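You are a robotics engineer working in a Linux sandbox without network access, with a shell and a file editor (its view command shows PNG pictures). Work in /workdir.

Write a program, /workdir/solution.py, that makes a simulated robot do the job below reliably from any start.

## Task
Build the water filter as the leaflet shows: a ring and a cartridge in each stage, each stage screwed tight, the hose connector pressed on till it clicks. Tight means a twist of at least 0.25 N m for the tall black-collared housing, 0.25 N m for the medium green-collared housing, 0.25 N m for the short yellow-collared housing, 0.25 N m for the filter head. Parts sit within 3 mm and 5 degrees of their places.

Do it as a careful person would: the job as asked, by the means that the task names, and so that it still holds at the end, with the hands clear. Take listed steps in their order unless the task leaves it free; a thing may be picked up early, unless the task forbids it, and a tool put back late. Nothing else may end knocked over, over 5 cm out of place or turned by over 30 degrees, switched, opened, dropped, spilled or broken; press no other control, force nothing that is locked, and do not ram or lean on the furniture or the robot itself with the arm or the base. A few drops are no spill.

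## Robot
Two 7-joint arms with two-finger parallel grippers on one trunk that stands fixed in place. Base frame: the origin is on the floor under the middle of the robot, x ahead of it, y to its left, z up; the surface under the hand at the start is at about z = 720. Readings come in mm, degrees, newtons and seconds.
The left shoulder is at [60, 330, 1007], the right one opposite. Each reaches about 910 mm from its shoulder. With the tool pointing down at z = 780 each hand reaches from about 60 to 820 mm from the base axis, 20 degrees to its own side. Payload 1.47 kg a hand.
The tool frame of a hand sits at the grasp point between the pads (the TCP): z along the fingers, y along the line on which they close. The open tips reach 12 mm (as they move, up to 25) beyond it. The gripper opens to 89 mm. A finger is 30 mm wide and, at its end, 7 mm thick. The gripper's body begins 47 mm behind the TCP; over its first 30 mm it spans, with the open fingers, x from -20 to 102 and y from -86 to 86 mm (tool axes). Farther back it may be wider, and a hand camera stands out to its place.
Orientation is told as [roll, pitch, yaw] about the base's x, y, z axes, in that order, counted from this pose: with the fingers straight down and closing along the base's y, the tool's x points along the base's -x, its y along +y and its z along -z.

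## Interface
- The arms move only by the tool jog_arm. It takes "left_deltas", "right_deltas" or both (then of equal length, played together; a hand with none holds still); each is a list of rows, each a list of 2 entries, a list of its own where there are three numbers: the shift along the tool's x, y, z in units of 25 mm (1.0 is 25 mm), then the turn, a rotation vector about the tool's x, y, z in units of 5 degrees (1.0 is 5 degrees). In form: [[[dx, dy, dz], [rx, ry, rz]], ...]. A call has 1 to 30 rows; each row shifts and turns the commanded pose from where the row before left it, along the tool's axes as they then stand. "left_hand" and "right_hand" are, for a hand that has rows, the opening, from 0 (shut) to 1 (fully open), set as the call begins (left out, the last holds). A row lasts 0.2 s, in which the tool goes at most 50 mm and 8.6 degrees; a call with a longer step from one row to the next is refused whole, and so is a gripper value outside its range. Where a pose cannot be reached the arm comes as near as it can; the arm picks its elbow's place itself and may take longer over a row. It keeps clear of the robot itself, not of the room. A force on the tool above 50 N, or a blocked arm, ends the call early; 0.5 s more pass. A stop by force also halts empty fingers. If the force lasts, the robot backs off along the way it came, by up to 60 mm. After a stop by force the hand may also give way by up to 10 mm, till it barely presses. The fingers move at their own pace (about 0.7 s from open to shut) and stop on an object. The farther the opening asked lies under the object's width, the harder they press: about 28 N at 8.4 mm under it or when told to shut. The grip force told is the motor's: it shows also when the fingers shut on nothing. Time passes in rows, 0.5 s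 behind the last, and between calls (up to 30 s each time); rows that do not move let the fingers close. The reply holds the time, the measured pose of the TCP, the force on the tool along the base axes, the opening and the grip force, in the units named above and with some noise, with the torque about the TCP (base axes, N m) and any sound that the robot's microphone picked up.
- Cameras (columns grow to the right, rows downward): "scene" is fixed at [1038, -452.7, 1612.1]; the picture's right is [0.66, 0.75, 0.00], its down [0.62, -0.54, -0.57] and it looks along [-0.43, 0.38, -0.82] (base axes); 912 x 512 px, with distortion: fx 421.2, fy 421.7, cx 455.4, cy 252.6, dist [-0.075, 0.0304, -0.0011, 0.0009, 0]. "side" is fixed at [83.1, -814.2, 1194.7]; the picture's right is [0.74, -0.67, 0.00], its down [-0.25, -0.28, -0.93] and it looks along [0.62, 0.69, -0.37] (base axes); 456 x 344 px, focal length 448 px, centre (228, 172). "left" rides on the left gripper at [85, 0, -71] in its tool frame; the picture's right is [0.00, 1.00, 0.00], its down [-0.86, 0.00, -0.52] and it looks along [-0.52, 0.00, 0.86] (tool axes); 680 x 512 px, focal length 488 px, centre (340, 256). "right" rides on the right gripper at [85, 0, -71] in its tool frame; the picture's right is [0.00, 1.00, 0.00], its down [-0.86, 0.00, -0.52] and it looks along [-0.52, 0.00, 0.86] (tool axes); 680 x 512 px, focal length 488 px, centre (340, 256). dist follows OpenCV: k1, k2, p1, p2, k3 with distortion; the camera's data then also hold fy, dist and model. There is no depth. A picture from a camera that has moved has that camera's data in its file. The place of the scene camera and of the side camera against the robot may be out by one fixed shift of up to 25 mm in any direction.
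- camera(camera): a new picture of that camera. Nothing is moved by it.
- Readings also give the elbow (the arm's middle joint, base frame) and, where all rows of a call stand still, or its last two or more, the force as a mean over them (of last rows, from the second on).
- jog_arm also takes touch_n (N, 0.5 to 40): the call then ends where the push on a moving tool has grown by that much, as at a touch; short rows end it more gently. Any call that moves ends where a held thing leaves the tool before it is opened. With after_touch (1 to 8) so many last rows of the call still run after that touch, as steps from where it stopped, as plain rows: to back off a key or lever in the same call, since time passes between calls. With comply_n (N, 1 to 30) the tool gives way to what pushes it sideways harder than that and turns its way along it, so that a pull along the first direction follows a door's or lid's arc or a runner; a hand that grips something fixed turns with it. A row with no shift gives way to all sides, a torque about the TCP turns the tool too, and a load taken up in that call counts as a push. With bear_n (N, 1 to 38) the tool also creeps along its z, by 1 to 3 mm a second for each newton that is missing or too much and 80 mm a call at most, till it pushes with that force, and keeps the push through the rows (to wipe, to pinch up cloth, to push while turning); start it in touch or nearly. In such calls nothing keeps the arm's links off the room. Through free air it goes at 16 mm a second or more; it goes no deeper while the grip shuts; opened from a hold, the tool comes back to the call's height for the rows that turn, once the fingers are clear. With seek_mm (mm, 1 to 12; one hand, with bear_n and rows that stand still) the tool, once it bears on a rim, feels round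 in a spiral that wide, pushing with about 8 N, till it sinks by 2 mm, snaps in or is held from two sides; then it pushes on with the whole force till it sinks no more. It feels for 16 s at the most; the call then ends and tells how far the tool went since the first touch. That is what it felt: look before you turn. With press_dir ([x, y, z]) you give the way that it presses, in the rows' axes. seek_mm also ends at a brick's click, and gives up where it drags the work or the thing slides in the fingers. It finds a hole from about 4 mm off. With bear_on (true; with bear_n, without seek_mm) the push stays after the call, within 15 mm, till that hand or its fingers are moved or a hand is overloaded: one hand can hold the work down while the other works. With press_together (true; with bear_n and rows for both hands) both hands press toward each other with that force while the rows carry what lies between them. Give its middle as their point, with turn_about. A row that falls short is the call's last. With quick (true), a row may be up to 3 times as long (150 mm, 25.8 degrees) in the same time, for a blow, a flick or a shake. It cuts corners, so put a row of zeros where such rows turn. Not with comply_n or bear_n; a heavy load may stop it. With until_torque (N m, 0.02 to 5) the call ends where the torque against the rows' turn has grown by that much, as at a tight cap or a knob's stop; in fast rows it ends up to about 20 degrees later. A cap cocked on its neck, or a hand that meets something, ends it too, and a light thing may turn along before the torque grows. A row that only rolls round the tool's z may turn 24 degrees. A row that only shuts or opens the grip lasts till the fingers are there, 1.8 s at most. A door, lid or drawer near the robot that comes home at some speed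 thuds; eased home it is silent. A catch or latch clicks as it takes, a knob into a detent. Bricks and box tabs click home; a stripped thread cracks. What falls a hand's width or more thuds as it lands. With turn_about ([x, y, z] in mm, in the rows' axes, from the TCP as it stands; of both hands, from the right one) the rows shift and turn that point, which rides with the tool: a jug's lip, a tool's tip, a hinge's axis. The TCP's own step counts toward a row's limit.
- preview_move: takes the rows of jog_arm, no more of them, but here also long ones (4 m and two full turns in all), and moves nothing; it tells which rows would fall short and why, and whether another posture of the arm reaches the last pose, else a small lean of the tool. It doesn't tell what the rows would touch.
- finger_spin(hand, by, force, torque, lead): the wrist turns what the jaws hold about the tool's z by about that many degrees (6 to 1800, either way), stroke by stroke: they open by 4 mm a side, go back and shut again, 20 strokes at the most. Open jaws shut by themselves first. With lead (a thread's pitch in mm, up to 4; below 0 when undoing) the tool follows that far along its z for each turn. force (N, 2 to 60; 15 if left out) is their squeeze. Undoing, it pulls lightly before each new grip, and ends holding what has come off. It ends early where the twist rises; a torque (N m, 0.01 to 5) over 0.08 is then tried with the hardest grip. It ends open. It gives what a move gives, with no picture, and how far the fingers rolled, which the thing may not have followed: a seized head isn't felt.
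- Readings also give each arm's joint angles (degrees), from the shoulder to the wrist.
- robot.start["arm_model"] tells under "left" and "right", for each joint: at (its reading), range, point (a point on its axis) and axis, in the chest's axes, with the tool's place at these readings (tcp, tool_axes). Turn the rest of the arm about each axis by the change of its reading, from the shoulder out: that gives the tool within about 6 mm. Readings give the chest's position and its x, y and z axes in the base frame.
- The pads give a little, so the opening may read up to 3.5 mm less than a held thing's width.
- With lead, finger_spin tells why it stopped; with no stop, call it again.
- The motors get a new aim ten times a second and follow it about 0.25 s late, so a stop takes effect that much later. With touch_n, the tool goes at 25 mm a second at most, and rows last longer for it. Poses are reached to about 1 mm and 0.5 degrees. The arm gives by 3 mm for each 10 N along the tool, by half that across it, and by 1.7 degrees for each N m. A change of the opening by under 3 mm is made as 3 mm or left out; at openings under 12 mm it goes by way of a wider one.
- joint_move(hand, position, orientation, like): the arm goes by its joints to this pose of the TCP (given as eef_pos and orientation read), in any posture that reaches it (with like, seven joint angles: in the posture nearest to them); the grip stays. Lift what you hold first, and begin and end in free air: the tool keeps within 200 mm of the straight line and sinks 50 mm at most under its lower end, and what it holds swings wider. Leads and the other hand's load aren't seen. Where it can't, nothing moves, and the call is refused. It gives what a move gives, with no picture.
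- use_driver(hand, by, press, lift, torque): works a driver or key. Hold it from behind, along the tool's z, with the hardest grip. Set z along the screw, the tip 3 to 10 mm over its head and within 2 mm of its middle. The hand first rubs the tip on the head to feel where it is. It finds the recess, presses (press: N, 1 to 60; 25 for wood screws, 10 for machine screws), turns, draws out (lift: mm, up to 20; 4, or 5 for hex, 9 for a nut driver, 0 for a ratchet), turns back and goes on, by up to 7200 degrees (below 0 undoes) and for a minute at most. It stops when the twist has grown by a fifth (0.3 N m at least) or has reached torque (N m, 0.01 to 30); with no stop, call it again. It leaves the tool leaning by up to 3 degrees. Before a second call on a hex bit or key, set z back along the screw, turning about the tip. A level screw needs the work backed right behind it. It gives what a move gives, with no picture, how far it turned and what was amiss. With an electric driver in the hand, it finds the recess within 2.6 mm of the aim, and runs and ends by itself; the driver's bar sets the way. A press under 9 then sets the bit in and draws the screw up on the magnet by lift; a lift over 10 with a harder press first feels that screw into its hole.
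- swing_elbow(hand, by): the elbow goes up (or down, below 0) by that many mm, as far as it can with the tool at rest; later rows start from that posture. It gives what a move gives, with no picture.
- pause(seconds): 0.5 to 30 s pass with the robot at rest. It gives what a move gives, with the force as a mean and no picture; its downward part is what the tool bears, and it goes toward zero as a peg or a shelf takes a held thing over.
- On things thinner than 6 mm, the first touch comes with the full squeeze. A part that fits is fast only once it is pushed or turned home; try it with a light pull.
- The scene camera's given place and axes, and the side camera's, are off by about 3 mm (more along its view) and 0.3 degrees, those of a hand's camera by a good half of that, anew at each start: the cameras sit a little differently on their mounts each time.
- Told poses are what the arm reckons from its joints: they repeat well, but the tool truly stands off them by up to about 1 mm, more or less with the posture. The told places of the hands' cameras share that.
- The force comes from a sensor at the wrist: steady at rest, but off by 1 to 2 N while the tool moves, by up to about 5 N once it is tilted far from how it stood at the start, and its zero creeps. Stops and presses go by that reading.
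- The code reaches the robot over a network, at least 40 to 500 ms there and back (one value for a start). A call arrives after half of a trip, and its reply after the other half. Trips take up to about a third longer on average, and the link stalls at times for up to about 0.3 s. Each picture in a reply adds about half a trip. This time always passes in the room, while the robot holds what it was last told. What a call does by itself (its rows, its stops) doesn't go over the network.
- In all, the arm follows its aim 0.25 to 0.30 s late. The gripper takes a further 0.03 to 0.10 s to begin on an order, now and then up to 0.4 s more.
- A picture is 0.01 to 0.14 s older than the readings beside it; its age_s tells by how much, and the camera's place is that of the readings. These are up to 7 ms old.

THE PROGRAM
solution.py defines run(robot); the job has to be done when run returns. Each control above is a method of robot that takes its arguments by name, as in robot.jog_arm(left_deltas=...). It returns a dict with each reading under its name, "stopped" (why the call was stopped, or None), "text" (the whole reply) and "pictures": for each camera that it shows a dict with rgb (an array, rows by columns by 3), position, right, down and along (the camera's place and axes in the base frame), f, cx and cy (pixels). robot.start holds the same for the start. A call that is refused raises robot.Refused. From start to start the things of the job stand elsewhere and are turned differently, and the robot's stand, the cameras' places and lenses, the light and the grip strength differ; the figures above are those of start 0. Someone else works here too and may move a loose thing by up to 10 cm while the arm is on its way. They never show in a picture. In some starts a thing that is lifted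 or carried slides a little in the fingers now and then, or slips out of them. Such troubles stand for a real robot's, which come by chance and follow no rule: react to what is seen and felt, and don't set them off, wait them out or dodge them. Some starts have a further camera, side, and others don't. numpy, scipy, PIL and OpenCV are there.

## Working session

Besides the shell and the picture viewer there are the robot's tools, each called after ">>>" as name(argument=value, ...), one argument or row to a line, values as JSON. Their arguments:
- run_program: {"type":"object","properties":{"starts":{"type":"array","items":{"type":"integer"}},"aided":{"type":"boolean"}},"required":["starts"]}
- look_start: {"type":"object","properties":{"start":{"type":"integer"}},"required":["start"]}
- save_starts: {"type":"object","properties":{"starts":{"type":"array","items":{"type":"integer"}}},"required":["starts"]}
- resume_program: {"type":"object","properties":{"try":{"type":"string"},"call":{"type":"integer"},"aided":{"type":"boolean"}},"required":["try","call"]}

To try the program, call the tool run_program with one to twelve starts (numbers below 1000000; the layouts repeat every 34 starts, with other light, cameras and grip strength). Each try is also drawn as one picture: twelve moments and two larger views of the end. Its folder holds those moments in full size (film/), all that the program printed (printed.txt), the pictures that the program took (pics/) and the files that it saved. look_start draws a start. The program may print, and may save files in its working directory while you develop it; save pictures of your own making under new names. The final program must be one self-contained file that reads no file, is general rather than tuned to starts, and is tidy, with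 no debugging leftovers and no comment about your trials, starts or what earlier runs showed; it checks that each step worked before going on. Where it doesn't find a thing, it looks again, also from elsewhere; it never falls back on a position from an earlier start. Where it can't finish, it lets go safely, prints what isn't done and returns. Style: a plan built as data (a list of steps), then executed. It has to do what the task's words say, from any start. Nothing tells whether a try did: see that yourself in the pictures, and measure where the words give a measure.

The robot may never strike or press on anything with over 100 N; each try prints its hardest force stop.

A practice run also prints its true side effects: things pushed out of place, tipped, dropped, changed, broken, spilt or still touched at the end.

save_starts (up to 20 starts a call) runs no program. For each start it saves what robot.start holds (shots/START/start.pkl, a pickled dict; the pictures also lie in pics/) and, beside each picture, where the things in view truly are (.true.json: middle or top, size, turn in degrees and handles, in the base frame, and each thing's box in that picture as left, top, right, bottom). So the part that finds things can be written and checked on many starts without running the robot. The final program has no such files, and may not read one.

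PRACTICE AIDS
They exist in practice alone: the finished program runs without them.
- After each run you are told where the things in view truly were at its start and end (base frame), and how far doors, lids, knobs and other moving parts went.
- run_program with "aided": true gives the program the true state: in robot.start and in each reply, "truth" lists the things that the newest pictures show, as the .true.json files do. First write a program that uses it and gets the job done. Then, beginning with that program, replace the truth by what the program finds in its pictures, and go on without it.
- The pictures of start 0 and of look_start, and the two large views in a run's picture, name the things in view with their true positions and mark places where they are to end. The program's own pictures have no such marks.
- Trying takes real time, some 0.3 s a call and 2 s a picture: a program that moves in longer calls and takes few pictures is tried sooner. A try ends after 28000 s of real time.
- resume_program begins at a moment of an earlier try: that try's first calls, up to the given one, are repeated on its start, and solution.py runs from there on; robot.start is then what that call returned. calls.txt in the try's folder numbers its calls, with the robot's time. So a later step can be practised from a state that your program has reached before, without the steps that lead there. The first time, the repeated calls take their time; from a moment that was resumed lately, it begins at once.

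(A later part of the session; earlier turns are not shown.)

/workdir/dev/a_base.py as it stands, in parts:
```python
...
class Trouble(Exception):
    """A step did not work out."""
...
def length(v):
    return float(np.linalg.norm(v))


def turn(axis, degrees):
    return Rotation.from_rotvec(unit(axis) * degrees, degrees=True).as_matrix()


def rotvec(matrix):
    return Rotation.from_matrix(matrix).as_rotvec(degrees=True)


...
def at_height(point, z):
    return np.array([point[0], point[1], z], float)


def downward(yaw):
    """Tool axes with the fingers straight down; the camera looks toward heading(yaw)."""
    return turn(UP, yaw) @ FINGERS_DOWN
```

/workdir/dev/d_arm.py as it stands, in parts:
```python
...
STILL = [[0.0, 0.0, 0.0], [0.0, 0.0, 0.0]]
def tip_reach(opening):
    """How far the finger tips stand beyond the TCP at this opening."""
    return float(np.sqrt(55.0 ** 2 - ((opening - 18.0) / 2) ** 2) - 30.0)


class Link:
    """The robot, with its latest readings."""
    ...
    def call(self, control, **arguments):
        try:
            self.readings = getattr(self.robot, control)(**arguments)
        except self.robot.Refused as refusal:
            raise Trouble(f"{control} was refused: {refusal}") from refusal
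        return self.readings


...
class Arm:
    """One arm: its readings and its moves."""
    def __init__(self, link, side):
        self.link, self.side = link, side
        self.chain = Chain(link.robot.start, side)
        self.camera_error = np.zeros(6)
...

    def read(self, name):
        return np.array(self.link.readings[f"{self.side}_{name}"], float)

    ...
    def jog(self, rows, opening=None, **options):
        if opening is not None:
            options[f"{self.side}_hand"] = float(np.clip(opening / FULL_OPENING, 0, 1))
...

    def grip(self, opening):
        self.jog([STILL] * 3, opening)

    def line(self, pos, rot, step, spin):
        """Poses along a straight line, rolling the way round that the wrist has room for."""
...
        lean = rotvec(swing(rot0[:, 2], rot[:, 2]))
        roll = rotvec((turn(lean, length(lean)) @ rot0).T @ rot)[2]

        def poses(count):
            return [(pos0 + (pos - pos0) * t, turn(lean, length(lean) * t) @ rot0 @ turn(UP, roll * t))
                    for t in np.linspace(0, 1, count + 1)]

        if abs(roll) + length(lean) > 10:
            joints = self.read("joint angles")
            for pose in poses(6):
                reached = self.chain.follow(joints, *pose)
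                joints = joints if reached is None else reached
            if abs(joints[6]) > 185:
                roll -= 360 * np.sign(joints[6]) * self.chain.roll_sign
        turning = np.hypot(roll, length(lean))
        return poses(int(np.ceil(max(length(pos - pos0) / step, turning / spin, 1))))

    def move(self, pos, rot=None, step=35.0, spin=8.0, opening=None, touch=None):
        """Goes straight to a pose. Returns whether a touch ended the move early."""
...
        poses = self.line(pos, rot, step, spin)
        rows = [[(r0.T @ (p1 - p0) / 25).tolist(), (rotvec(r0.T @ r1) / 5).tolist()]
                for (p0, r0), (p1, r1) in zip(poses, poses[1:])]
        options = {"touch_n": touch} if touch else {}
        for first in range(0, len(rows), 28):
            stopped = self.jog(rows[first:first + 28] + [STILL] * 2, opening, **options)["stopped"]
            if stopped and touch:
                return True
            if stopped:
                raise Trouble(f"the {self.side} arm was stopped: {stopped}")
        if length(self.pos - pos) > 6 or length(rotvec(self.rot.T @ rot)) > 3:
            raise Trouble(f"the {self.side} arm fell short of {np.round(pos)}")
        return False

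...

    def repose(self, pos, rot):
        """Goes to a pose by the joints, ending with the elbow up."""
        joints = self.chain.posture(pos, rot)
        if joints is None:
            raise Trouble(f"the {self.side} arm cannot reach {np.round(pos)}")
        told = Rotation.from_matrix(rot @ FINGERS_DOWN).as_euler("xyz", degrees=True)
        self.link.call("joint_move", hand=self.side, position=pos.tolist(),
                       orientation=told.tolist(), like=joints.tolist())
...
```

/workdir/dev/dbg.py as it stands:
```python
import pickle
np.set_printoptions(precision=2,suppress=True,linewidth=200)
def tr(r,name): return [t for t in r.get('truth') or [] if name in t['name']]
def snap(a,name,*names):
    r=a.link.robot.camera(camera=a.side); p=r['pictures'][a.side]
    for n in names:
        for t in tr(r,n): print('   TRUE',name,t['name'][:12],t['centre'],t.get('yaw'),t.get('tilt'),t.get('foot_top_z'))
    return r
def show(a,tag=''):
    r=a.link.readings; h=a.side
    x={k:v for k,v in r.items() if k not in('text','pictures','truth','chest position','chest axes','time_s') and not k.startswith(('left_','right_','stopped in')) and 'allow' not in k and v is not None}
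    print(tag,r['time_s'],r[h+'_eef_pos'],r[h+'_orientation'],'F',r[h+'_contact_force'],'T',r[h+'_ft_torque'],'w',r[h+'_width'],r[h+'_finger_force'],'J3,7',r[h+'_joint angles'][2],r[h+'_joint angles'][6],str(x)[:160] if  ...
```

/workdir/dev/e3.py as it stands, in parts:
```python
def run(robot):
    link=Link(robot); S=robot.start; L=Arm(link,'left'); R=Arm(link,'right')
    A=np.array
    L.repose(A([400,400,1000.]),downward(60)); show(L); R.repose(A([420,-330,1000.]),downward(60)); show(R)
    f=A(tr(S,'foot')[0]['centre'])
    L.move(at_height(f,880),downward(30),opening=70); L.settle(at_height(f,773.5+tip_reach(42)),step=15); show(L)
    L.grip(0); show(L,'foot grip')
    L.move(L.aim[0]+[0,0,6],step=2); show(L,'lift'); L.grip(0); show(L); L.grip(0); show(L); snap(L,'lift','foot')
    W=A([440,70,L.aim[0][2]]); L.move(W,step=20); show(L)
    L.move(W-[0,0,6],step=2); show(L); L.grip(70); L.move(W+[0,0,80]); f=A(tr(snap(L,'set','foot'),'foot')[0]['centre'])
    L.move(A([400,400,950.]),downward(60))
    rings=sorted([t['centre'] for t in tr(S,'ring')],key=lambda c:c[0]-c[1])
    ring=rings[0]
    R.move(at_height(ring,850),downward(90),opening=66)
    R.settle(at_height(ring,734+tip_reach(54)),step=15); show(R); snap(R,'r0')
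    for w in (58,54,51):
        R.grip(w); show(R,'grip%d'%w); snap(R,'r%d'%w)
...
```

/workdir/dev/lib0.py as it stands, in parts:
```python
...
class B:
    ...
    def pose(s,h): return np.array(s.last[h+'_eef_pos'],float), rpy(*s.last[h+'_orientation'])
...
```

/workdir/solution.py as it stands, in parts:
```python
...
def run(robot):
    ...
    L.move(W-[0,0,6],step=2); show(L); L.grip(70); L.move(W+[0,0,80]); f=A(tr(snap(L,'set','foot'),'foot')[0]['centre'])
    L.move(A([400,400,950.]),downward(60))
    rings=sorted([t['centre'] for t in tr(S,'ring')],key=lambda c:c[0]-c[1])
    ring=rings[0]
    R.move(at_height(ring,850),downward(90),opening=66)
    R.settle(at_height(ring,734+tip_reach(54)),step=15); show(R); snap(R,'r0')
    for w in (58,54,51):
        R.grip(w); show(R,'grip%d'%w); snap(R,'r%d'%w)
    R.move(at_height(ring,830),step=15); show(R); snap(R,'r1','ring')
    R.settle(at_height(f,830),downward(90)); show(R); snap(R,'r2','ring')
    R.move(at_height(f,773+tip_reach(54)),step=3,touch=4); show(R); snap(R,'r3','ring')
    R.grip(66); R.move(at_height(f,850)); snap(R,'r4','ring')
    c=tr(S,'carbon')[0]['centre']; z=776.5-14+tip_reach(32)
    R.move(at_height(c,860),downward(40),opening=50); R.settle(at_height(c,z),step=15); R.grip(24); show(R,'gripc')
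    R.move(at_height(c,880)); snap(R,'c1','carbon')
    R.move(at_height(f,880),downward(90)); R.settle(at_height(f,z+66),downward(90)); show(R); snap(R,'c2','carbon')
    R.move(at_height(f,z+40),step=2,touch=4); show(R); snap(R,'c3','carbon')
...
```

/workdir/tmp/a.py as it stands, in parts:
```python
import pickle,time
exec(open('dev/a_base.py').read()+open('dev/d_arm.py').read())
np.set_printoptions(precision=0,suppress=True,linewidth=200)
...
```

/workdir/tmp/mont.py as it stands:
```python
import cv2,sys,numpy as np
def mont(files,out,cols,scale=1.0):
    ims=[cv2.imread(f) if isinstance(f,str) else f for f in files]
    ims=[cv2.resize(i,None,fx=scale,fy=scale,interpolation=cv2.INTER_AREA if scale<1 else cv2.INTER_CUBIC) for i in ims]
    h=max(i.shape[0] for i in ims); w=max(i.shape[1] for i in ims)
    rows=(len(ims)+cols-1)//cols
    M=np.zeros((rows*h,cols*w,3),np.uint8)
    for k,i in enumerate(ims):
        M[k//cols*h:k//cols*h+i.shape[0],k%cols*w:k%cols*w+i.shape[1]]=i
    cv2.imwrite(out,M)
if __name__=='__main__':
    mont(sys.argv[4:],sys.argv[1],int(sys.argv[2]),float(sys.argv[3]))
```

>>> run_program(
  starts=[32],
  aided=true,
)

```text
start 32: the program crashed; ended at 25 s after 10 calls; force stops 0; side effects: filter foot is still touched; picture: runs/005_start32/film.png
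truly, at the start (base frame, mm): filter foot middle [634.0, 70.0, 752.0], turned -95.0 degrees; sealing ring middle [558.0, -164.0, 739.0], turned -90.0 degrees; carbon cartridge middle [694.0, -90.0, 753.0], turned -90.0 degrees; sealing ring middle [557.0, -242.0, 739.0], turned -90.0 degrees; zeolite cartridge middle [624.0, -89.0, 749.0], turned -90.0 degrees; sealing ring middle [636.0, -164.0, 739.0], turned -90.0 degrees; felt cartridge middle [554.0, -89.0, 745.0], turned -90.0 degrees; sealing ring middle [635.0, -242.0, 739.0], turned -90.0 degrees; mesh cartridge middle [702.0, -165.0, 739.0], turned -90.0 degrees; tall black-collared housing middle [682.0, 326.0, 757.0], turned -90.0 degrees; medium green-collared housing middle [682.0, 234.0, 753.0], turned -90.0 degrees; short yellow-collared housing middle [578.0, 326.0, 749.0], turned -90.0 degrees; filter head middle [556.0, 240.0, 747.0], turned 114.0 degrees; hose connector middle [701.0, -243.0, 752.0], turned -90.0 degrees; cartridge board middle [624.0, -169.0, 728.0], turned -90.0 degrees; blue t-shirt middle [463.0, -456.0, 765.0], its own corners (two of the hem, then the upper outer ends) [[563.0, -500.0, 722.0], [530.0, -481.0, 721.0], [560.0, -416.0, 750.0], [560.0, -431.0, 724.0]], the middle of its top edge [405.0, -434.0, 798.0], 12% lying open
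truly, at the end (base frame, mm): filter foot middle [443.0, 69.0, 758.0], turned -93.0 degrees; sealing ring middle [558.0, -164.0, 739.0], turned -90.0 degrees; carbon cartridge middle [694.0, -90.0, 753.0], turned -90.0 degrees; sealing ring middle [557.0, -242.0, 739.0], turned -90.0 degrees; zeolite cartridge middle [624.0, -89.0, 749.0], turned -90.0 degrees; sealing ring middle [636.0, -164.0, 739.0], turned -90.0 degrees; felt cartridge middle [554.0, -89.0, 745.0], turned -90.0 degrees; sealing ring middle [635.0, -242.0, 739.0], turned -90.0 degrees; mesh cartridge middle [702.0, -165.0, 739.0], turned -90.0 degrees; tall black-collared housing middle [682.0, 326.0, 757.0], turned -90.0 degrees; medium green-collared housing middle [682.0, 234.0, 753.0], turned -90.0 degrees; short yellow-collared housing middle [578.0, 326.0, 749.0], turned -90.0 degrees; filter head middle [556.0, 240.0, 747.0], turned 114.0 degrees; hose connector middle [701.0, -243.0, 752.0], turned -90.0 degrees; blue t-shirt middle [463.0, -456.0, 765.0], its own corners (two of the hem, then the upper outer ends) [[563.0, -500.0, 722.0], [530.0, -481.0, 721.0], [560.0, -416.0, 750.0], [560.0, -431.0, 724.0]], the middle of its top edge [405.0, -434.0, 798.0], 12% lying open; green housing tray middle [630.0, 280.0, 728.0], turned -90.0 degrees
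 1.9 [400.0, 400.4, 1000.4] [0.2, 0.2, 59.9] F [0.3, 0.2, 0.3] T [-0.02, 0.04, -0.01] w 88.8 0.0 J3,7 0.2 -131.9 
 8.0 [420.1, -330.2, 1000.0] [-0.1, -0.2, 59.9] F [-0.1, 0.0, 0.0] T [0.0, 0.0, 0.0] w 88.8 0.0 J3,7 0.6 119.7 
 17.1 [633.7, 70.0, 797.9] [-0.1, -0.1, 30.1] F [0.3, 0.3, -0.2] T [-0.05, 0.05, -0.01] w 69.9 0.0 J3,7 15.7 -117.8 
foot grip 19.0 [633.0, 69.8, 797.0] [0.0, -0.4, 29.9] F [1.1, -0.3, 0.2] T [0.13, 0.17, -0.02] w 42.0 28.0 J3,7 15.6 -117.7 
lift 20.8 [632.6, 70.1, 797.2] [0.2, -0.3, 29.9] F [1.3, -0.7, -9.9] T [-0.17, -0.16, -0.1] w 42.0 28.2 J3,7 15.7 -117.7 
   TRUE lift filter foot [633.0, 70.0, 752.0] -95.0 0 [720.0, 785.0]
Traceback (most recent call last):
  File "solution.py", line 268, in run
    W=A([440,70,L.pos[2]]); L.move(W,step=20); show(L)
                            ~~~~~~^^^^^^^^^^^
  File "solution.py", line 227, in move
    raise Trouble(f"the {self.side} arm fell short of {np.round(pos)}")
<run_path>.Trouble: the left arm fell short of [440.  70. 797.]
```

```bash
cd /workdir; D=$(ls -d runs/* | tail -1); echo $D; head -c -1800 $D/printed.txt
```

```text
runs/005_start32
```

```bash
cd /workdir; python3 - <<'E'
s=open('dev/d_arm.py').read()
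s=s.replace("""        self.camera_error = np.zeros(6)
""","""        self.camera_error = np.zeros(6)
        self.aim = self.pos, self.rot
""")
s=s.replace("""        return self.link.call("jog_arm", **{f"{self.side}_deltas": rows}, **options)
""","""        reply = self.link.call("jog_arm", **{f"{self.side}_deltas": rows}, **options)
        if reply["stopped"] or "bear_n" in options or "out of reach" in reply["text"]:
            self.aim = self.pos, self.rot
            return reply
        pos, rot = self.aim
        for shift, twist in np.array(rows):
            pos, rot = pos + 25 * rot @ shift, rot @ turn(twist, 5 * length(twist))
        self.aim = pos, rot
        return reply
""")
s=s.replace("pos0, rot0 = self.pos, self.rot","pos0, rot0 = self.aim")
s=s.replace("rot = self.rot if rot is None else rot","rot = self.aim[1] if rot is None else rot")
s=s.replace("""< 0.35:
                break
""","""< 0.35:
                break
            self.aim = self.pos, self.rot
""")
s=s.replace("""like=joints.tolist())
""","""like=joints.tolist())
        self.aim = pos, rot
""")
open('dev/d_arm.py','w').write(s)
s=open('dev/e3.py').read()
s=s.replace("L.move(L.pos+[0,0,6],step=2); show(L,'lift');","L.move(L.aim[0]+[0,0,6],step=2); show(L,'lift'); L.grip(0); show(L); L.grip(0); show(L);").replace("L.pos[2]]","L.aim[0][2]]")
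open('dev/e3.py','w').write(s)
E
cat dev/a_base.py dev/d_arm.py dev/dbg.py dev/e3.py > solution.py
```

```text
(no output)
```

>>> run_program(
  starts=[32],
  aided=true,
)

```text
start 32: the program crashed; ended at 99 s after 57 calls; force stops 0; side effects: none; picture: runs/006_start32/film.png
truly, at the start (base frame, mm): filter foot middle [634.0, 70.0, 752.0], turned -95.0 degrees; sealing ring middle [558.0, -164.0, 739.0], turned -90.0 degrees; carbon cartridge middle [694.0, -90.0, 753.0], turned -90.0 degrees; sealing ring middle [557.0, -242.0, 739.0], turned -90.0 degrees; zeolite cartridge middle [624.0, -89.0, 749.0], turned -90.0 degrees; sealing ring middle [636.0, -164.0, 739.0], turned -90.0 degrees; felt cartridge middle [554.0, -89.0, 745.0], turned -90.0 degrees; sealing ring middle [635.0, -242.0, 739.0], turned -90.0 degrees; mesh cartridge middle [702.0, -165.0, 739.0], turned -90.0 degrees; tall black-collared housing middle [682.0, 326.0, 757.0], turned -90.0 degrees; medium green-collared housing middle [682.0, 234.0, 753.0], turned -90.0 degrees; short yellow-collared housing middle [578.0, 326.0, 749.0], turned -90.0 degrees; filter head middle [556.0, 240.0, 747.0], turned 114.0 degrees; hose connector middle [701.0, -243.0, 752.0], turned -90.0 degrees; cartridge board middle [624.0, -169.0, 728.0], turned -90.0 degrees; blue t-shirt middle [463.0, -456.0, 765.0], its own corners (two of the hem, then the upper outer ends) [[563.0, -500.0, 722.0], [530.0, -481.0, 721.0], [560.0, -416.0, 750.0], [560.0, -431.0, 724.0]], the middle of its top edge [405.0, -434.0, 798.0], 12% lying open
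truly, at the end (base frame, mm): filter foot middle [448.0, 74.0, 752.0], turned -94.0 degrees; sealing ring middle [557.0, -164.0, 739.0], turned -90.0 degrees; carbon cartridge middle [448.0, 75.0, 801.0], turned -40.0 degrees; sealing ring middle [557.0, -242.0, 739.0], turned -90.0 degrees; zeolite cartridge middle [624.0, -89.0, 749.0], turned -90.0 degrees; sealing ring middle [636.0, -164.0, 739.0], turned -90.0 degrees; felt cartridge middle [554.0, -89.0, 745.0], turned -90.0 degrees; sealing ring middle [635.0, -242.0, 739.0], turned -90.0 degrees; mesh cartridge middle [702.0, -165.0, 739.0], turned -90.0 degrees; tall black-collared housing middle [682.0, 326.0, 757.0], turned -90.0 degrees; medium green-collared housing middle [682.0, 234.0, 753.0], turned -90.0 degrees; short yellow-collared housing middle [578.0, 326.0, 749.0], turned -90.0 degrees; filter head middle [556.0, 240.0, 747.0], turned 114.0 degrees; hose connector middle [701.0, -243.0, 752.0], turned -90.0 degrees; green housing tray middle [630.0, 280.0, 728.0], turned -90.0 degrees; cartridge board middle [624.0, -169.0, 728.0], turned -90.0 degrees
0.5, -0.1] T [0.07, -0.02, 0.01] w 50.1 0.1 J3,7 13.4 141.4 
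   TRUE r2 sealing ring [557.0, -164.0, 739.0] -90.0 0 [737.0, 740.0]
   TRUE r2 sealing ring [557.0, -242.0, 739.0] -90.0 0 [737.0, 740.0]
   TRUE r2 sealing ring [636.0, -164.0, 739.0] -90.0 0 [737.0, 740.0]
   TRUE r2 sealing ring [635.0, -242.0, 739.0] -90.0 0 [737.0, 740.0]
 64.5 [448.2, 74.4, 794.6] [-0.1, 0.0, 90.2] F [0.0, -0.3, 0.1] T [0.03, -0.01, 0.01] w 50.1 0.1 J3,7 14.7 143.1 
   TRUE r3 sealing ring [557.0, -164.0, 739.0] -90.0 0 [737.0, 740.0]
   TRUE r3 sealing ring [557.0, -242.0, 739.0] -90.0 0 [737.0, 740.0]
   TRUE r3 sealing ring [636.0, -164.0, 739.0] -90.0 0 [737.0, 740.0]
   TRUE r3 sealing ring [635.0, -242.0, 739.0] -90.0 0 [737.0, 740.0]
   TRUE r4 sealing ring [557.0, -164.0, 739.0] -90.0 0 [737.0, 740.0]
   TRUE r4 sealing ring [557.0, -242.0, 739.0] -90.0 0 [737.0, 740.0]
   TRUE r4 sealing ring [636.0, -164.0, 739.0] -90.0 0 [737.0, 740.0]
   TRUE r4 sealing ring [635.0, -242.0, 739.0] -90.0 0 [737.0, 740.0]
gripc 78.6 [693.8, -89.3, 786.9] [-0.2, -0.2, 39.8] F [0.3, -0.3, -0.2] T [0.04, 0.03, 0.01] w 31.5 27.0 J3,7 1.1 161.6 
   TRUE c1 carbon cartr [695.0, -91.0, 847.0] -90.0 0 [823.0, 870.0]
 88.2 [447.5, 73.4, 853.8] [-0.2, -0.2, 90.1] F [0.0, -0.4, -0.1] T [0.07, -0.01, 0.0] w 31.5 27.4 J3,7 15.3 141.4 
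   TRUE c2 carbon cartr [448.0, 74.0, 820.0] -40.0 1 [796.0, 844.0]
 92.0 [447.7, 73.4, 834.4] [-0.1, -0.2, 90.1] F [-0.3, -0.2, 0.2] T [0.05, -0.04, 0.01] w 31.5 27.8 J3,7 14.8 141.7 {'stopped': "stopped in row 13 (right hand): the force on the tool changed by as much as was asked; the commanded pose now lies on the row's line, as far along 
   TRUE c3 carbon cartr [448.0, 74.0, 801.0] -40.0 0 [777.0, 825.0]
 94.3 [448.4, 74.4, 834.2] [-0.1, -0.2, 90.1] F [-4.8, -6.6, 16.8] T [-0.16, 0.31, 0.02] w 31.5 27.8 J3,7 14.7 141.7 
   TRUE c4 carbon cartr [448.0, 75.0, 801.0] -40.0 0 [777.0, 825.0]
Traceback (most recent call last):
  File "solution.py", line 298, in run
    R.grip(50); R.move(at_height(f,900)); snap(R,'c5','carbon','foot')
                ~~~~~~^^^^^^^^^^^^^^^^^^
  File "solution.py", line 236, in move
    raise Trouble(f"the {self.side} arm fell short of {np.round(pos)}")
<run_path>.Trouble: the right arm fell short of [448.  74. 900.]
```

```bash
cd /workdir; D=$(ls -d runs/* | tail -1); echo $D; head -c -1800 $D/printed.txt | grep -v "739.0\] -90"
```

```text
runs/006_start32
 1.9 [399.9, 400.2, 999.8] [0.0, 0.0, 60.2] F [0.4, 0.1, 0.3] T [-0.01, 0.06, 0.0] w 88.8 0.0 J3,7 0.2 -131.6 
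 8.0 [420.4, -330.3, 999.8] [-0.1, -0.2, 60.2] F [-0.1, -0.5, 0.1] T [0.06, 0.0, 0.01] w 88.8 0.0 J3,7 0.3 119.6 
 17.1 [634.1, 69.9, 796.8] [0.4, 0.2, 29.6] F [0.2, 0.2, 0.2] T [-0.03, 0.04, -0.01] w 69.9 0.1 J3,7 15.6 -118.4 
foot grip 19.0 [634.2, 69.7, 796.9] [0.4, 0.2, 29.5] F [0.1, 0.6, 1.2] T [0.18, 0.26, 0.0] w 42.0 27.8 J3,7 15.7 -118.5 
lift 20.8 [633.4, 70.1, 797.0] [0.5, 0.3, 29.4] F [4.2, -2.0, -8.4] T [0.07, 0.05, -0.07] w 42.0 27.6 J3,7 15.7 -118.5 
 22.2 [633.0, 70.2, 797.2] [0.5, 0.3, 29.4] F [3.5, -1.6, -10.0] T [-0.15, -0.15, -0.1] w 41.7 27.8 J3,7 15.8 -118.6 
 23.6 [632.9, 70.3, 797.4] [0.5, 0.3, 29.3] F [-0.7, 0.5, -12.9] T [0.02, 0.1, -0.14] w 41.7 28.4 J3,7 15.8 -118.7 
   TRUE lift filter foot [633.0, 70.0, 752.0] -95.0 0 [720.0, 785.0]
 27.4 [439.3, 69.9, 797.9] [0.3, 0.4, 29.5] F [0.9, 0.8, -9.8] T [-0.21, 0.16, -0.02] w 41.7 27.5 J3,7 22.4 -109.3 
 29.2 [439.2, 69.8, 798.0] [0.3, 0.2, 29.5] F [-3.6, 3.2, -0.1] T [0.0, 0.24, -0.09] w 41.7 27.3 J3,7 22.4 -109.0 
   TRUE set filter foot [448.0, 74.0, 752.0] -94.0 0 [720.0, 785.0]
 45.6 [557.9, -163.6, 756.0] [-0.1, 0.0, 89.8] F [-0.2, -0.3, 0.0] T [0.04, -0.04, 0.0] w 66.0 0.0 J3,7 7.4 113.0 
grip58 47.6 [558.0, -163.6, 756.0] [-0.1, 0.0, 89.8] F [-0.1, -0.3, 0.2] T [0.04, -0.01, 0.01] w 57.9 0.1 J3,7 7.4 113.0 
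grip54 49.5 [558.0, -163.6, 756.0] [-0.1, 0.0, 89.8] F [0.0, -0.2, 0.1] T [0.03, -0.01, 0.01] w 54.3 1.0 J3,7 7.4 113.0 
grip51 51.6 [557.9, -163.6, 756.0] [-0.1, 0.0, 89.8] F [0.1, -0.1, -0.2] T [0.01, 0.01, 0.01] w 50.4 0.5 J3,7 7.4 113.0 
 54.3 [558.5, -164.5, 830.4] [-0.1, 0.0, 89.8] F [-0.2, -0.2, -0.2] T [0.02, -0.03, 0.01] w 50.1 0.1 J3,7 8.1 111.4 
 60.4 [448.0, 74.4, 830.3] [-0.1, 0.0, 90.2] F [-0.1, -0.5, -0.1] T [0.07, -0.02, 0.01] w 50.1 0.1 J3,7 13.4 141.4 
 64.5 [448.2, 74.4, 794.6] [-0.1, 0.0, 90.2] F [0.0, -0.3, 0.1] T [0.03, -0.01, 0.01] w 50.1 0.1 J3,7 14.7 143.1 
   TRUE r3 sealing ring [635.0, -24
```

```bash
cd /workdir; P=runs/006_start32/pics; F=($(ls $P/*_right.png)); python3 tmp/mont.py tmp/m.png 3 0.9 ${F[1]} ${F[3]} ${F[4]} ${F[5]} ${F[10]} ${F[11]}
```

```text
(no output)
```

View /workdir/tmp/m.png

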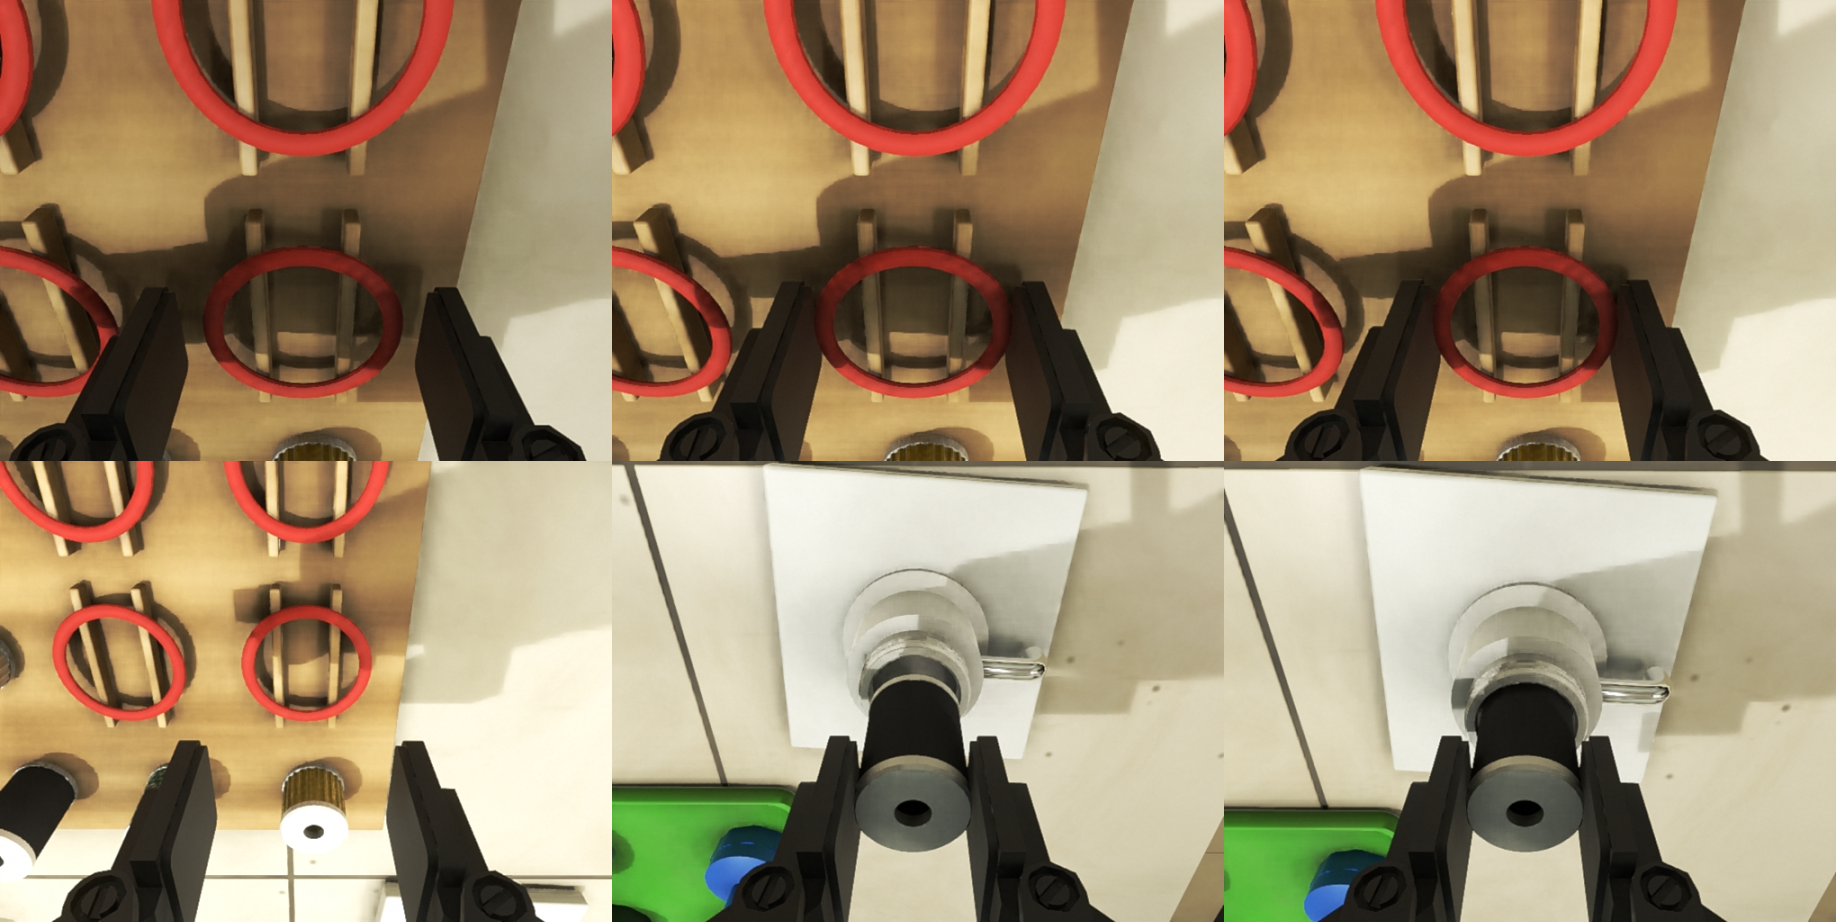

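```bash
cd /workdir
python3 - <<'E'
s=open('dev/d_arm.py').read()
a=s.index("    def move("); b=s.index("    def repose(")
s=s[:a]+'''    def shift(self, pos, rot=None, step=35.0, spin=8.0, opening=None, touch=None):
        """Moves the commanded pose straight to a pose. Returns whether a touch ended that."""
        poses = self.line(pos, self.aim[1] if rot is None else rot, step, spin)
        rows = [[(r0.T @ (p1 - p0) / 25).tolist(), (rotvec(r0.T @ r1) / 5).tolist()]
                for (p0, r0), (p1, r1) in zip(poses, poses[1:])]
        options = {"touch_n": touch} if touch else {}
        for first in range(0, len(rows), 28):
            stopped = self.jog(rows[first:first + 28] + [STILL] * 2, opening, **options)["stopped"]
            if stopped and touch:
                return True
            if stopped:
                raise Trouble(f"the {self.side} arm was stopped: {stopped}")
        return False

    def move(self, pos, rot=None, within=3.0, **options):
        """Goes through free air to a pose, to within so many mm and degrees."""
        rot = self.aim[1] if rot is None else rot
        for _ in range(3):
            self.shift(pos, rot, **options)
            miss = max(length(self.pos - pos), length(rotvec(self.rot.T @ rot)))
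            if miss < within:
                return
            self.aim = self.pos, self.rot
        if miss > 3.0:
            raise Trouble(f"the {self.side} arm fell short of {np.round(pos)}")

    def settle(self, pos, rot=None, **options):
        self.move(pos, rot, within=0.4, **options)

'''+s[b:]
open('dev/d_arm.py','w').write(s)
E
cat > dev/e4.py <<'E'
def run(robot):
    link=Link(robot); S=robot.start; L=Arm(link,'left'); R=Arm(link,'right')
    A=np.array
    L.repose(A([400,400,1000.]),downward(60)); R.repose(A([420,-330,1000.]),downward(60))
    f=A(tr(S,'foot')[0]['centre'])
    rings=sorted([t['centre'] for t in tr(S,'ring')],key=lambda c:c[0]-1.1*c[1])
    def near(tag,a=R):
        r=snap(a,tag); t=min(tr(r,'ring'),key=lambda t:length((A(t['centre'])-a.pos)[:2])); print('   TRUE',tag,t['centre'],t['tilt'],t['size'],t['foot_top_z'])
    ring=rings[1]
    R.move(at_height(ring,850),downward(90),opening=66)
    for w in (52,48,44,36):
        R.settle(at_height(ring,731+tip_reach(w)),step=15); R.grip(w); show(R,'grip%d'%w)
        R.move(R.aim[0]+[0,0,15],step=3); show(R); near('lift')
        R.move(R.aim[0]-[0,0,15],step=3); R.grip(66)
    R.move(at_height(ring,800),opening=22)
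    ring=A(rings[0]); off=A([-24.,0,0])
    R.move(at_height(ring+off,800)); R.settle(at_height(ring+off,736.5+tip_reach(6)),step=15); show(R); near('w0')
    R.grip(0); show(R,'wall'); near('w1')
    R.move(at_height(ring+off,830),step=15); show(R); near('w2')
    R.settle(at_height(f+off,830),downward(90)); show(R); r=snap(R,'w3')
    c=A(max(tr(r,'ring'),key=lambda t:t['centre'][2])['centre']); print(c,f)
    off=R.pos-c
    R.settle(at_height(f+off,786+tip_reach(6)),step=4); show(R); near('w4')
    R.grip(16); near('w5'); R.move(at_height(f+off,850)); near('w6')
    c=tr(S,'carbon')[0]['centre']; z=776.5-14+tip_reach(32)
    R.move(at_height(c,860),downward(60),opening=50); R.settle(at_height(c,z),step=15); R.grip(24); show(R,'gripc')
    R.move(at_height(c,880))
    R.move(at_height(f,880),downward(90)); R.settle(at_height(f,z+66),downward(90)); show(R)
    R.shift(at_height(f,z+40),step=2,touch=4); show(R)
    R.grip(50); R.move(at_height(f,900)); snap(R,'c5','carbon','foot')
    R.move(A([420,-330,950.]),downward(60))
    c=tr(S,'tall')[0]['centre']; z=791-28+tip_reach(54)
    L.move(at_height(c,880),downward(45),opening=75); L.settle(at_height(c,z),step=15); L.grip(0); show(L,'griph')
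    L.move(at_height(c,z+120)); L.settle(at_height(f,z+115),downward(45)); snap(L,'h2','tall')
    L.shift(at_height(f,z+70),step=5,touch=4); show(L)
    L.shift(at_height(f,z+45),step=2,touch=4); show(L); snap(L,'h4','tall')
    for k in range(5):
        L.grip(68); show(L,'open')
        room=L.read('joint angles')[6]; back=165-room
        n=int(np.ceil(back/23)); L.jog([[[0,0,0],[0,0,-back/n/5]]]*n); L.grip(0); show(L,'regrip')
        r=L.jog([[[0,0,11/180/25],[0,0,11/5]]]*30,until_torque=0.15); show(L,'stroke'); snap(L,'s','tall','foot')
        if r['stopped']: break
    for k in range(16):
        r=L.jog([[[0,0,0],[0,0,1/5]]]*3+[STILL]*2); show(L,'creep')
        if abs(L.read('ft_torque')[2])>0.6: break
    snap(L,'s','tall','foot')
    L.grip(68); L.move(L.pos+[0,0,60]); snap(L,'e','tall','foot'); near('e',L)
    print(' '*2500)
E
cat dev/a_base.py dev/d_arm.py dev/dbg.py dev/e4.py > solution.py
```

```text
(no output)
```

>>> run_program(
  starts=[16],
  aided=true,
)

```text
start 16: the program crashed; ended at 38 s after 20 calls; force stops 0; side effects: filter ring is still touched; picture: runs/007_start16/film.png
truly, at the start (base frame, mm): filter foot middle [612.0, 9.0, 752.0], turned -93.0 degrees; sealing ring middle [568.0, -209.0, 739.0], turned -91.0 degrees; carbon cartridge middle [699.0, -142.0, 753.0], turned 15.0 degrees; sealing ring middle [567.0, -287.0, 739.0], turned -91.0 degrees; zeolite cartridge middle [646.0, -149.0, 749.0], turned 19.0 degrees; sealing ring middle [646.0, -210.0, 739.0], turned -91.0 degrees; felt cartridge middle [566.0, -134.0, 745.0], turned -91.0 degrees; sealing ring middle [645.0, -288.0, 739.0], turned -91.0 degrees; mesh cartridge middle [750.0, -218.0, 736.0], turned -82.0 degrees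; tall black-collared housing middle [682.0, 276.0, 757.0], turned -90.0 degrees; medium green-collared housing middle [682.0, 184.0, 753.0], turned -90.0 degrees; short yellow-collared housing middle [563.0, 294.0, 749.0], turned 80.0 degrees; filter head middle [556.0, 189.0, 747.0], turned 153.0 degrees; hose connector middle [711.0, -290.0, 752.0], turned -91.0 degrees; green housing tray middle [630.0, 230.0, 728.0], turned -90.0 degrees; paint brush middle [769.0, 428.0, 726.0], turned -28.0 degrees
truly, at the end (base frame, mm): filter foot middle [612.0, 9.0, 752.0], turned -93.0 degrees; sealing ring middle [569.0, -209.0, 739.0], turned -91.0 degrees; carbon cartridge middle [700.0, -142.0, 753.0], turned 15.0 degrees; sealing ring middle [567.0, -287.0, 739.0], turned -91.0 degrees; zeolite cartridge middle [617.0, -148.0, 749.0], turned 18.0 degrees; sealing ring middle [647.0, -212.0, 739.0], turned -94.0 degrees; felt cartridge middle [566.0, -134.0, 745.0], turned -91.0 degrees; sealing ring middle [645.0, -288.0, 739.0], turned -91.0 degrees; mesh cartridge middle [751.0, -218.0, 736.0], turned -82.0 degrees; tall black-collared housing middle [682.0, 276.0, 757.0], turned -90.0 degrees; medium green-collared housing middle [682.0, 184.0, 753.0], turned -90.0 degrees; short yellow-collared housing middle [563.0, 294.0, 749.0], turned 80.0 degrees; filter head middle [556.0, 189.0, 747.0], turned 153.0 degrees; hose connector middle [711.0, -289.0, 752.0], turned -91.0 degrees; cartridge board middle [634.0, -215.0, 728.0], turned -91.0 degrees; leaflet middle [909.0, -346.0, 853.0], turned -92.0 degrees
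grip52 18.7 [646.1, -210.0, 753.9] [0.0, 0.1, 89.9] F [0.2, -0.2, 0.1] T [0.02, 0.03, 0.0] w 52.4 0.7 J3,7 5.6 105.1 
 20.8 [645.9, -210.2, 769.3] [0.0, 0.1, 89.9] F [-0.1, -0.3, -0.1] T [0.03, -0.02, 0.0] w 51.9 0.0 J3,7 5.7 104.9 
   TRUE lift [646.0, -210.0, 739.0] 0 [55.0, 55.0, 4.0] [737.0, 740.0]
grip48 29.8 [646.4, -209.7, 753.0] [-0.2, 0.4, 90.0] F [0.2, -0.1, 0.0] T [0.02, 0.01, 0.01] w 48.4 0.5 J3,7 5.2 105.2 
 31.9 [646.0, -209.6, 768.3] [-0.2, 0.4, 90.0] F [0.1, -0.1, -0.2] T [0.02, 0.01, -0.01] w 48.0 0.0 J3,7 5.2 105.0 
   TRUE lift [647.0, -212.0, 739.0] 0 [55.0, 55.0, 4.0] [737.0, 740.0]
Traceback (most recent call last):
  File "solution.py", line 287, in run
    R.move(R.aim[0]-[0,0,15],step=3); R.grip(66)
    ~~~~~~^^^^^^^^^^^^^^^^^^^^^^^^^^
  File "solution.py", line 246, in move
    raise Trouble(f"the {self.side} arm fell short of {np.round(pos)}")
<run_path>.Trouble: the right arm fell short of [ 646. -210.  754.]
```

```bash
cd /workdir; D=$(ls -d runs/* | tail -1); echo $D; cut -c1-210 $D/printed.txt
```

```text
runs/007_start16
grip52 18.7 [646.1, -210.0, 753.9] [0.0, 0.1, 89.9] F [0.2, -0.2, 0.1] T [0.02, 0.03, 0.0] w 52.4 0.7 J3,7 5.6 105.1 
 20.8 [645.9, -210.2, 769.3] [0.0, 0.1, 89.9] F [-0.1, -0.3, -0.1] T [0.03, -0.02, 0.0] w 51.9 0.0 J3,7 5.7 104.9 
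   TRUE lift [646.0, -210.0, 739.0] 0 [55.0, 55.0, 4.0] [737.0, 740.0]
grip48 29.8 [646.4, -209.7, 753.0] [-0.2, 0.4, 90.0] F [0.2, -0.1, 0.0] T [0.02, 0.01, 0.01] w 48.4 0.5 J3,7 5.2 105.2 
 31.9 [646.0, -209.6, 768.3] [-0.2, 0.4, 90.0] F [0.1, -0.1, -0.2] T [0.02, 0.01, -0.01] w 48.0 0.0 J3,7 5.2 105.0 
   TRUE lift [647.0, -212.0, 739.0] 0 [55.0, 55.0, 4.0] [737.0, 740.0]
Traceback (most recent call last):
  File "solution.py", line 287, in run
    R.move(R.aim[0]-[0,0,15],step=3); R.grip(66)
    ~~~~~~^^^^^^^^^^^^^^^^^^^^^^^^^^
  File "solution.py", line 246, in move
    raise Trouble(f"the {self.side} arm fell short of {np.round(pos)}")
<run_path>.Trouble: the right arm fell short of [ 646. -210.  754.]
```

```bash
cd /workdir; python3 - <<'E'
s=open('dev/e4.py').read()
a=s.index("    for w in (52"); b=s.index("    R.move(at_height(ring,800),opening=22)")
s=s[:a]+s[b:]
s=s.replace("at_height(ring,800)","at_height(ring,830)").replace("at_height(ring+off,800)","at_height(ring+off,830)")
open('dev/e4.py','w').write(s)
E
cat dev/a_base.py dev/d_arm.py dev/dbg.py dev/e4.py > solution.py
```

```text
(no output)
```

>>> run_program(
  starts=[16],
  aided=true,
)

```text
start 16: the program ran to its end; ended at 139 s after 76 calls; force stops 0; side effects: none; picture: runs/008_start16/film.png
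truly, at the start (base frame, mm): filter foot middle [612.0, 9.0, 752.0], turned -93.0 degrees; sealing ring middle [568.0, -209.0, 739.0], turned -91.0 degrees; carbon cartridge middle [699.0, -142.0, 753.0], turned 15.0 degrees; sealing ring middle [567.0, -287.0, 739.0], turned -91.0 degrees; zeolite cartridge middle [646.0, -149.0, 749.0], turned 19.0 degrees; sealing ring middle [646.0, -210.0, 739.0], turned -91.0 degrees; felt cartridge middle [566.0, -134.0, 745.0], turned -91.0 degrees; sealing ring middle [645.0, -288.0, 739.0], turned -91.0 degrees; mesh cartridge middle [750.0, -218.0, 736.0], turned -82.0 degrees; tall black-collared housing middle [682.0, 276.0, 757.0], turned -90.0 degrees; medium green-collared housing middle [682.0, 184.0, 753.0], turned -90.0 degrees; short yellow-collared housing middle [563.0, 294.0, 749.0], turned 80.0 degrees; filter head middle [556.0, 189.0, 747.0], turned 153.0 degrees; hose connector middle [711.0, -290.0, 752.0], turned -91.0 degrees; green housing tray middle [630.0, 230.0, 728.0], turned -90.0 degrees; paint brush middle [769.0, 428.0, 726.0], turned -28.0 degrees
truly, at the end (base frame, mm): filter foot middle [612.0, 9.0, 752.0], turned -93.0 degrees; sealing ring middle [613.0, 9.0, 774.0], turned -98.0 degrees; carbon cartridge middle [612.0, 10.0, 801.0], turned 45.0 degrees; sealing ring middle [566.0, -287.0, 739.0], turned -91.0 degrees; zeolite cartridge middle [646.0, -149.0, 749.0], turned 19.0 degrees; sealing ring middle [646.0, -210.0, 739.0], turned -91.0 degrees; felt cartridge middle [565.0, -134.0, 745.0], turned -91.0 degrees; sealing ring middle [644.0, -288.0, 739.0], turned -91.0 degrees; mesh cartridge middle [750.0, -218.0, 736.0], turned -82.0 degrees; tall black-collared housing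 middle [612.0, 9.0, 809.0], turned -97.0 degrees; medium green-collared housing middle [682.0, 184.0, 753.0], turned -90.0 degrees; short yellow-collared housing middle [563.0, 294.0, 749.0], turned 80.0 degrees; filter head middle [556.0, 189.0, 747.0], turned 153.0 degrees; hose connector middle [710.0, -290.0, 752.0], turned -91.0 degrees; blue t-shirt middle [463.0, -506.0, 765.0], its own corners (two of the hem, then the upper outer ends) [[563.0, -550.0, 722.0], [530.0, -531.0, 721.0], [560.0, -466.0, 750.0], [560.0, -481.0, 724.0]], the middle of its top edge [405.0, -484.0, 798.0], 12% lying open; green housing tray middle [630.0, 230.0, 728.0], turned -90.0 degrees
```

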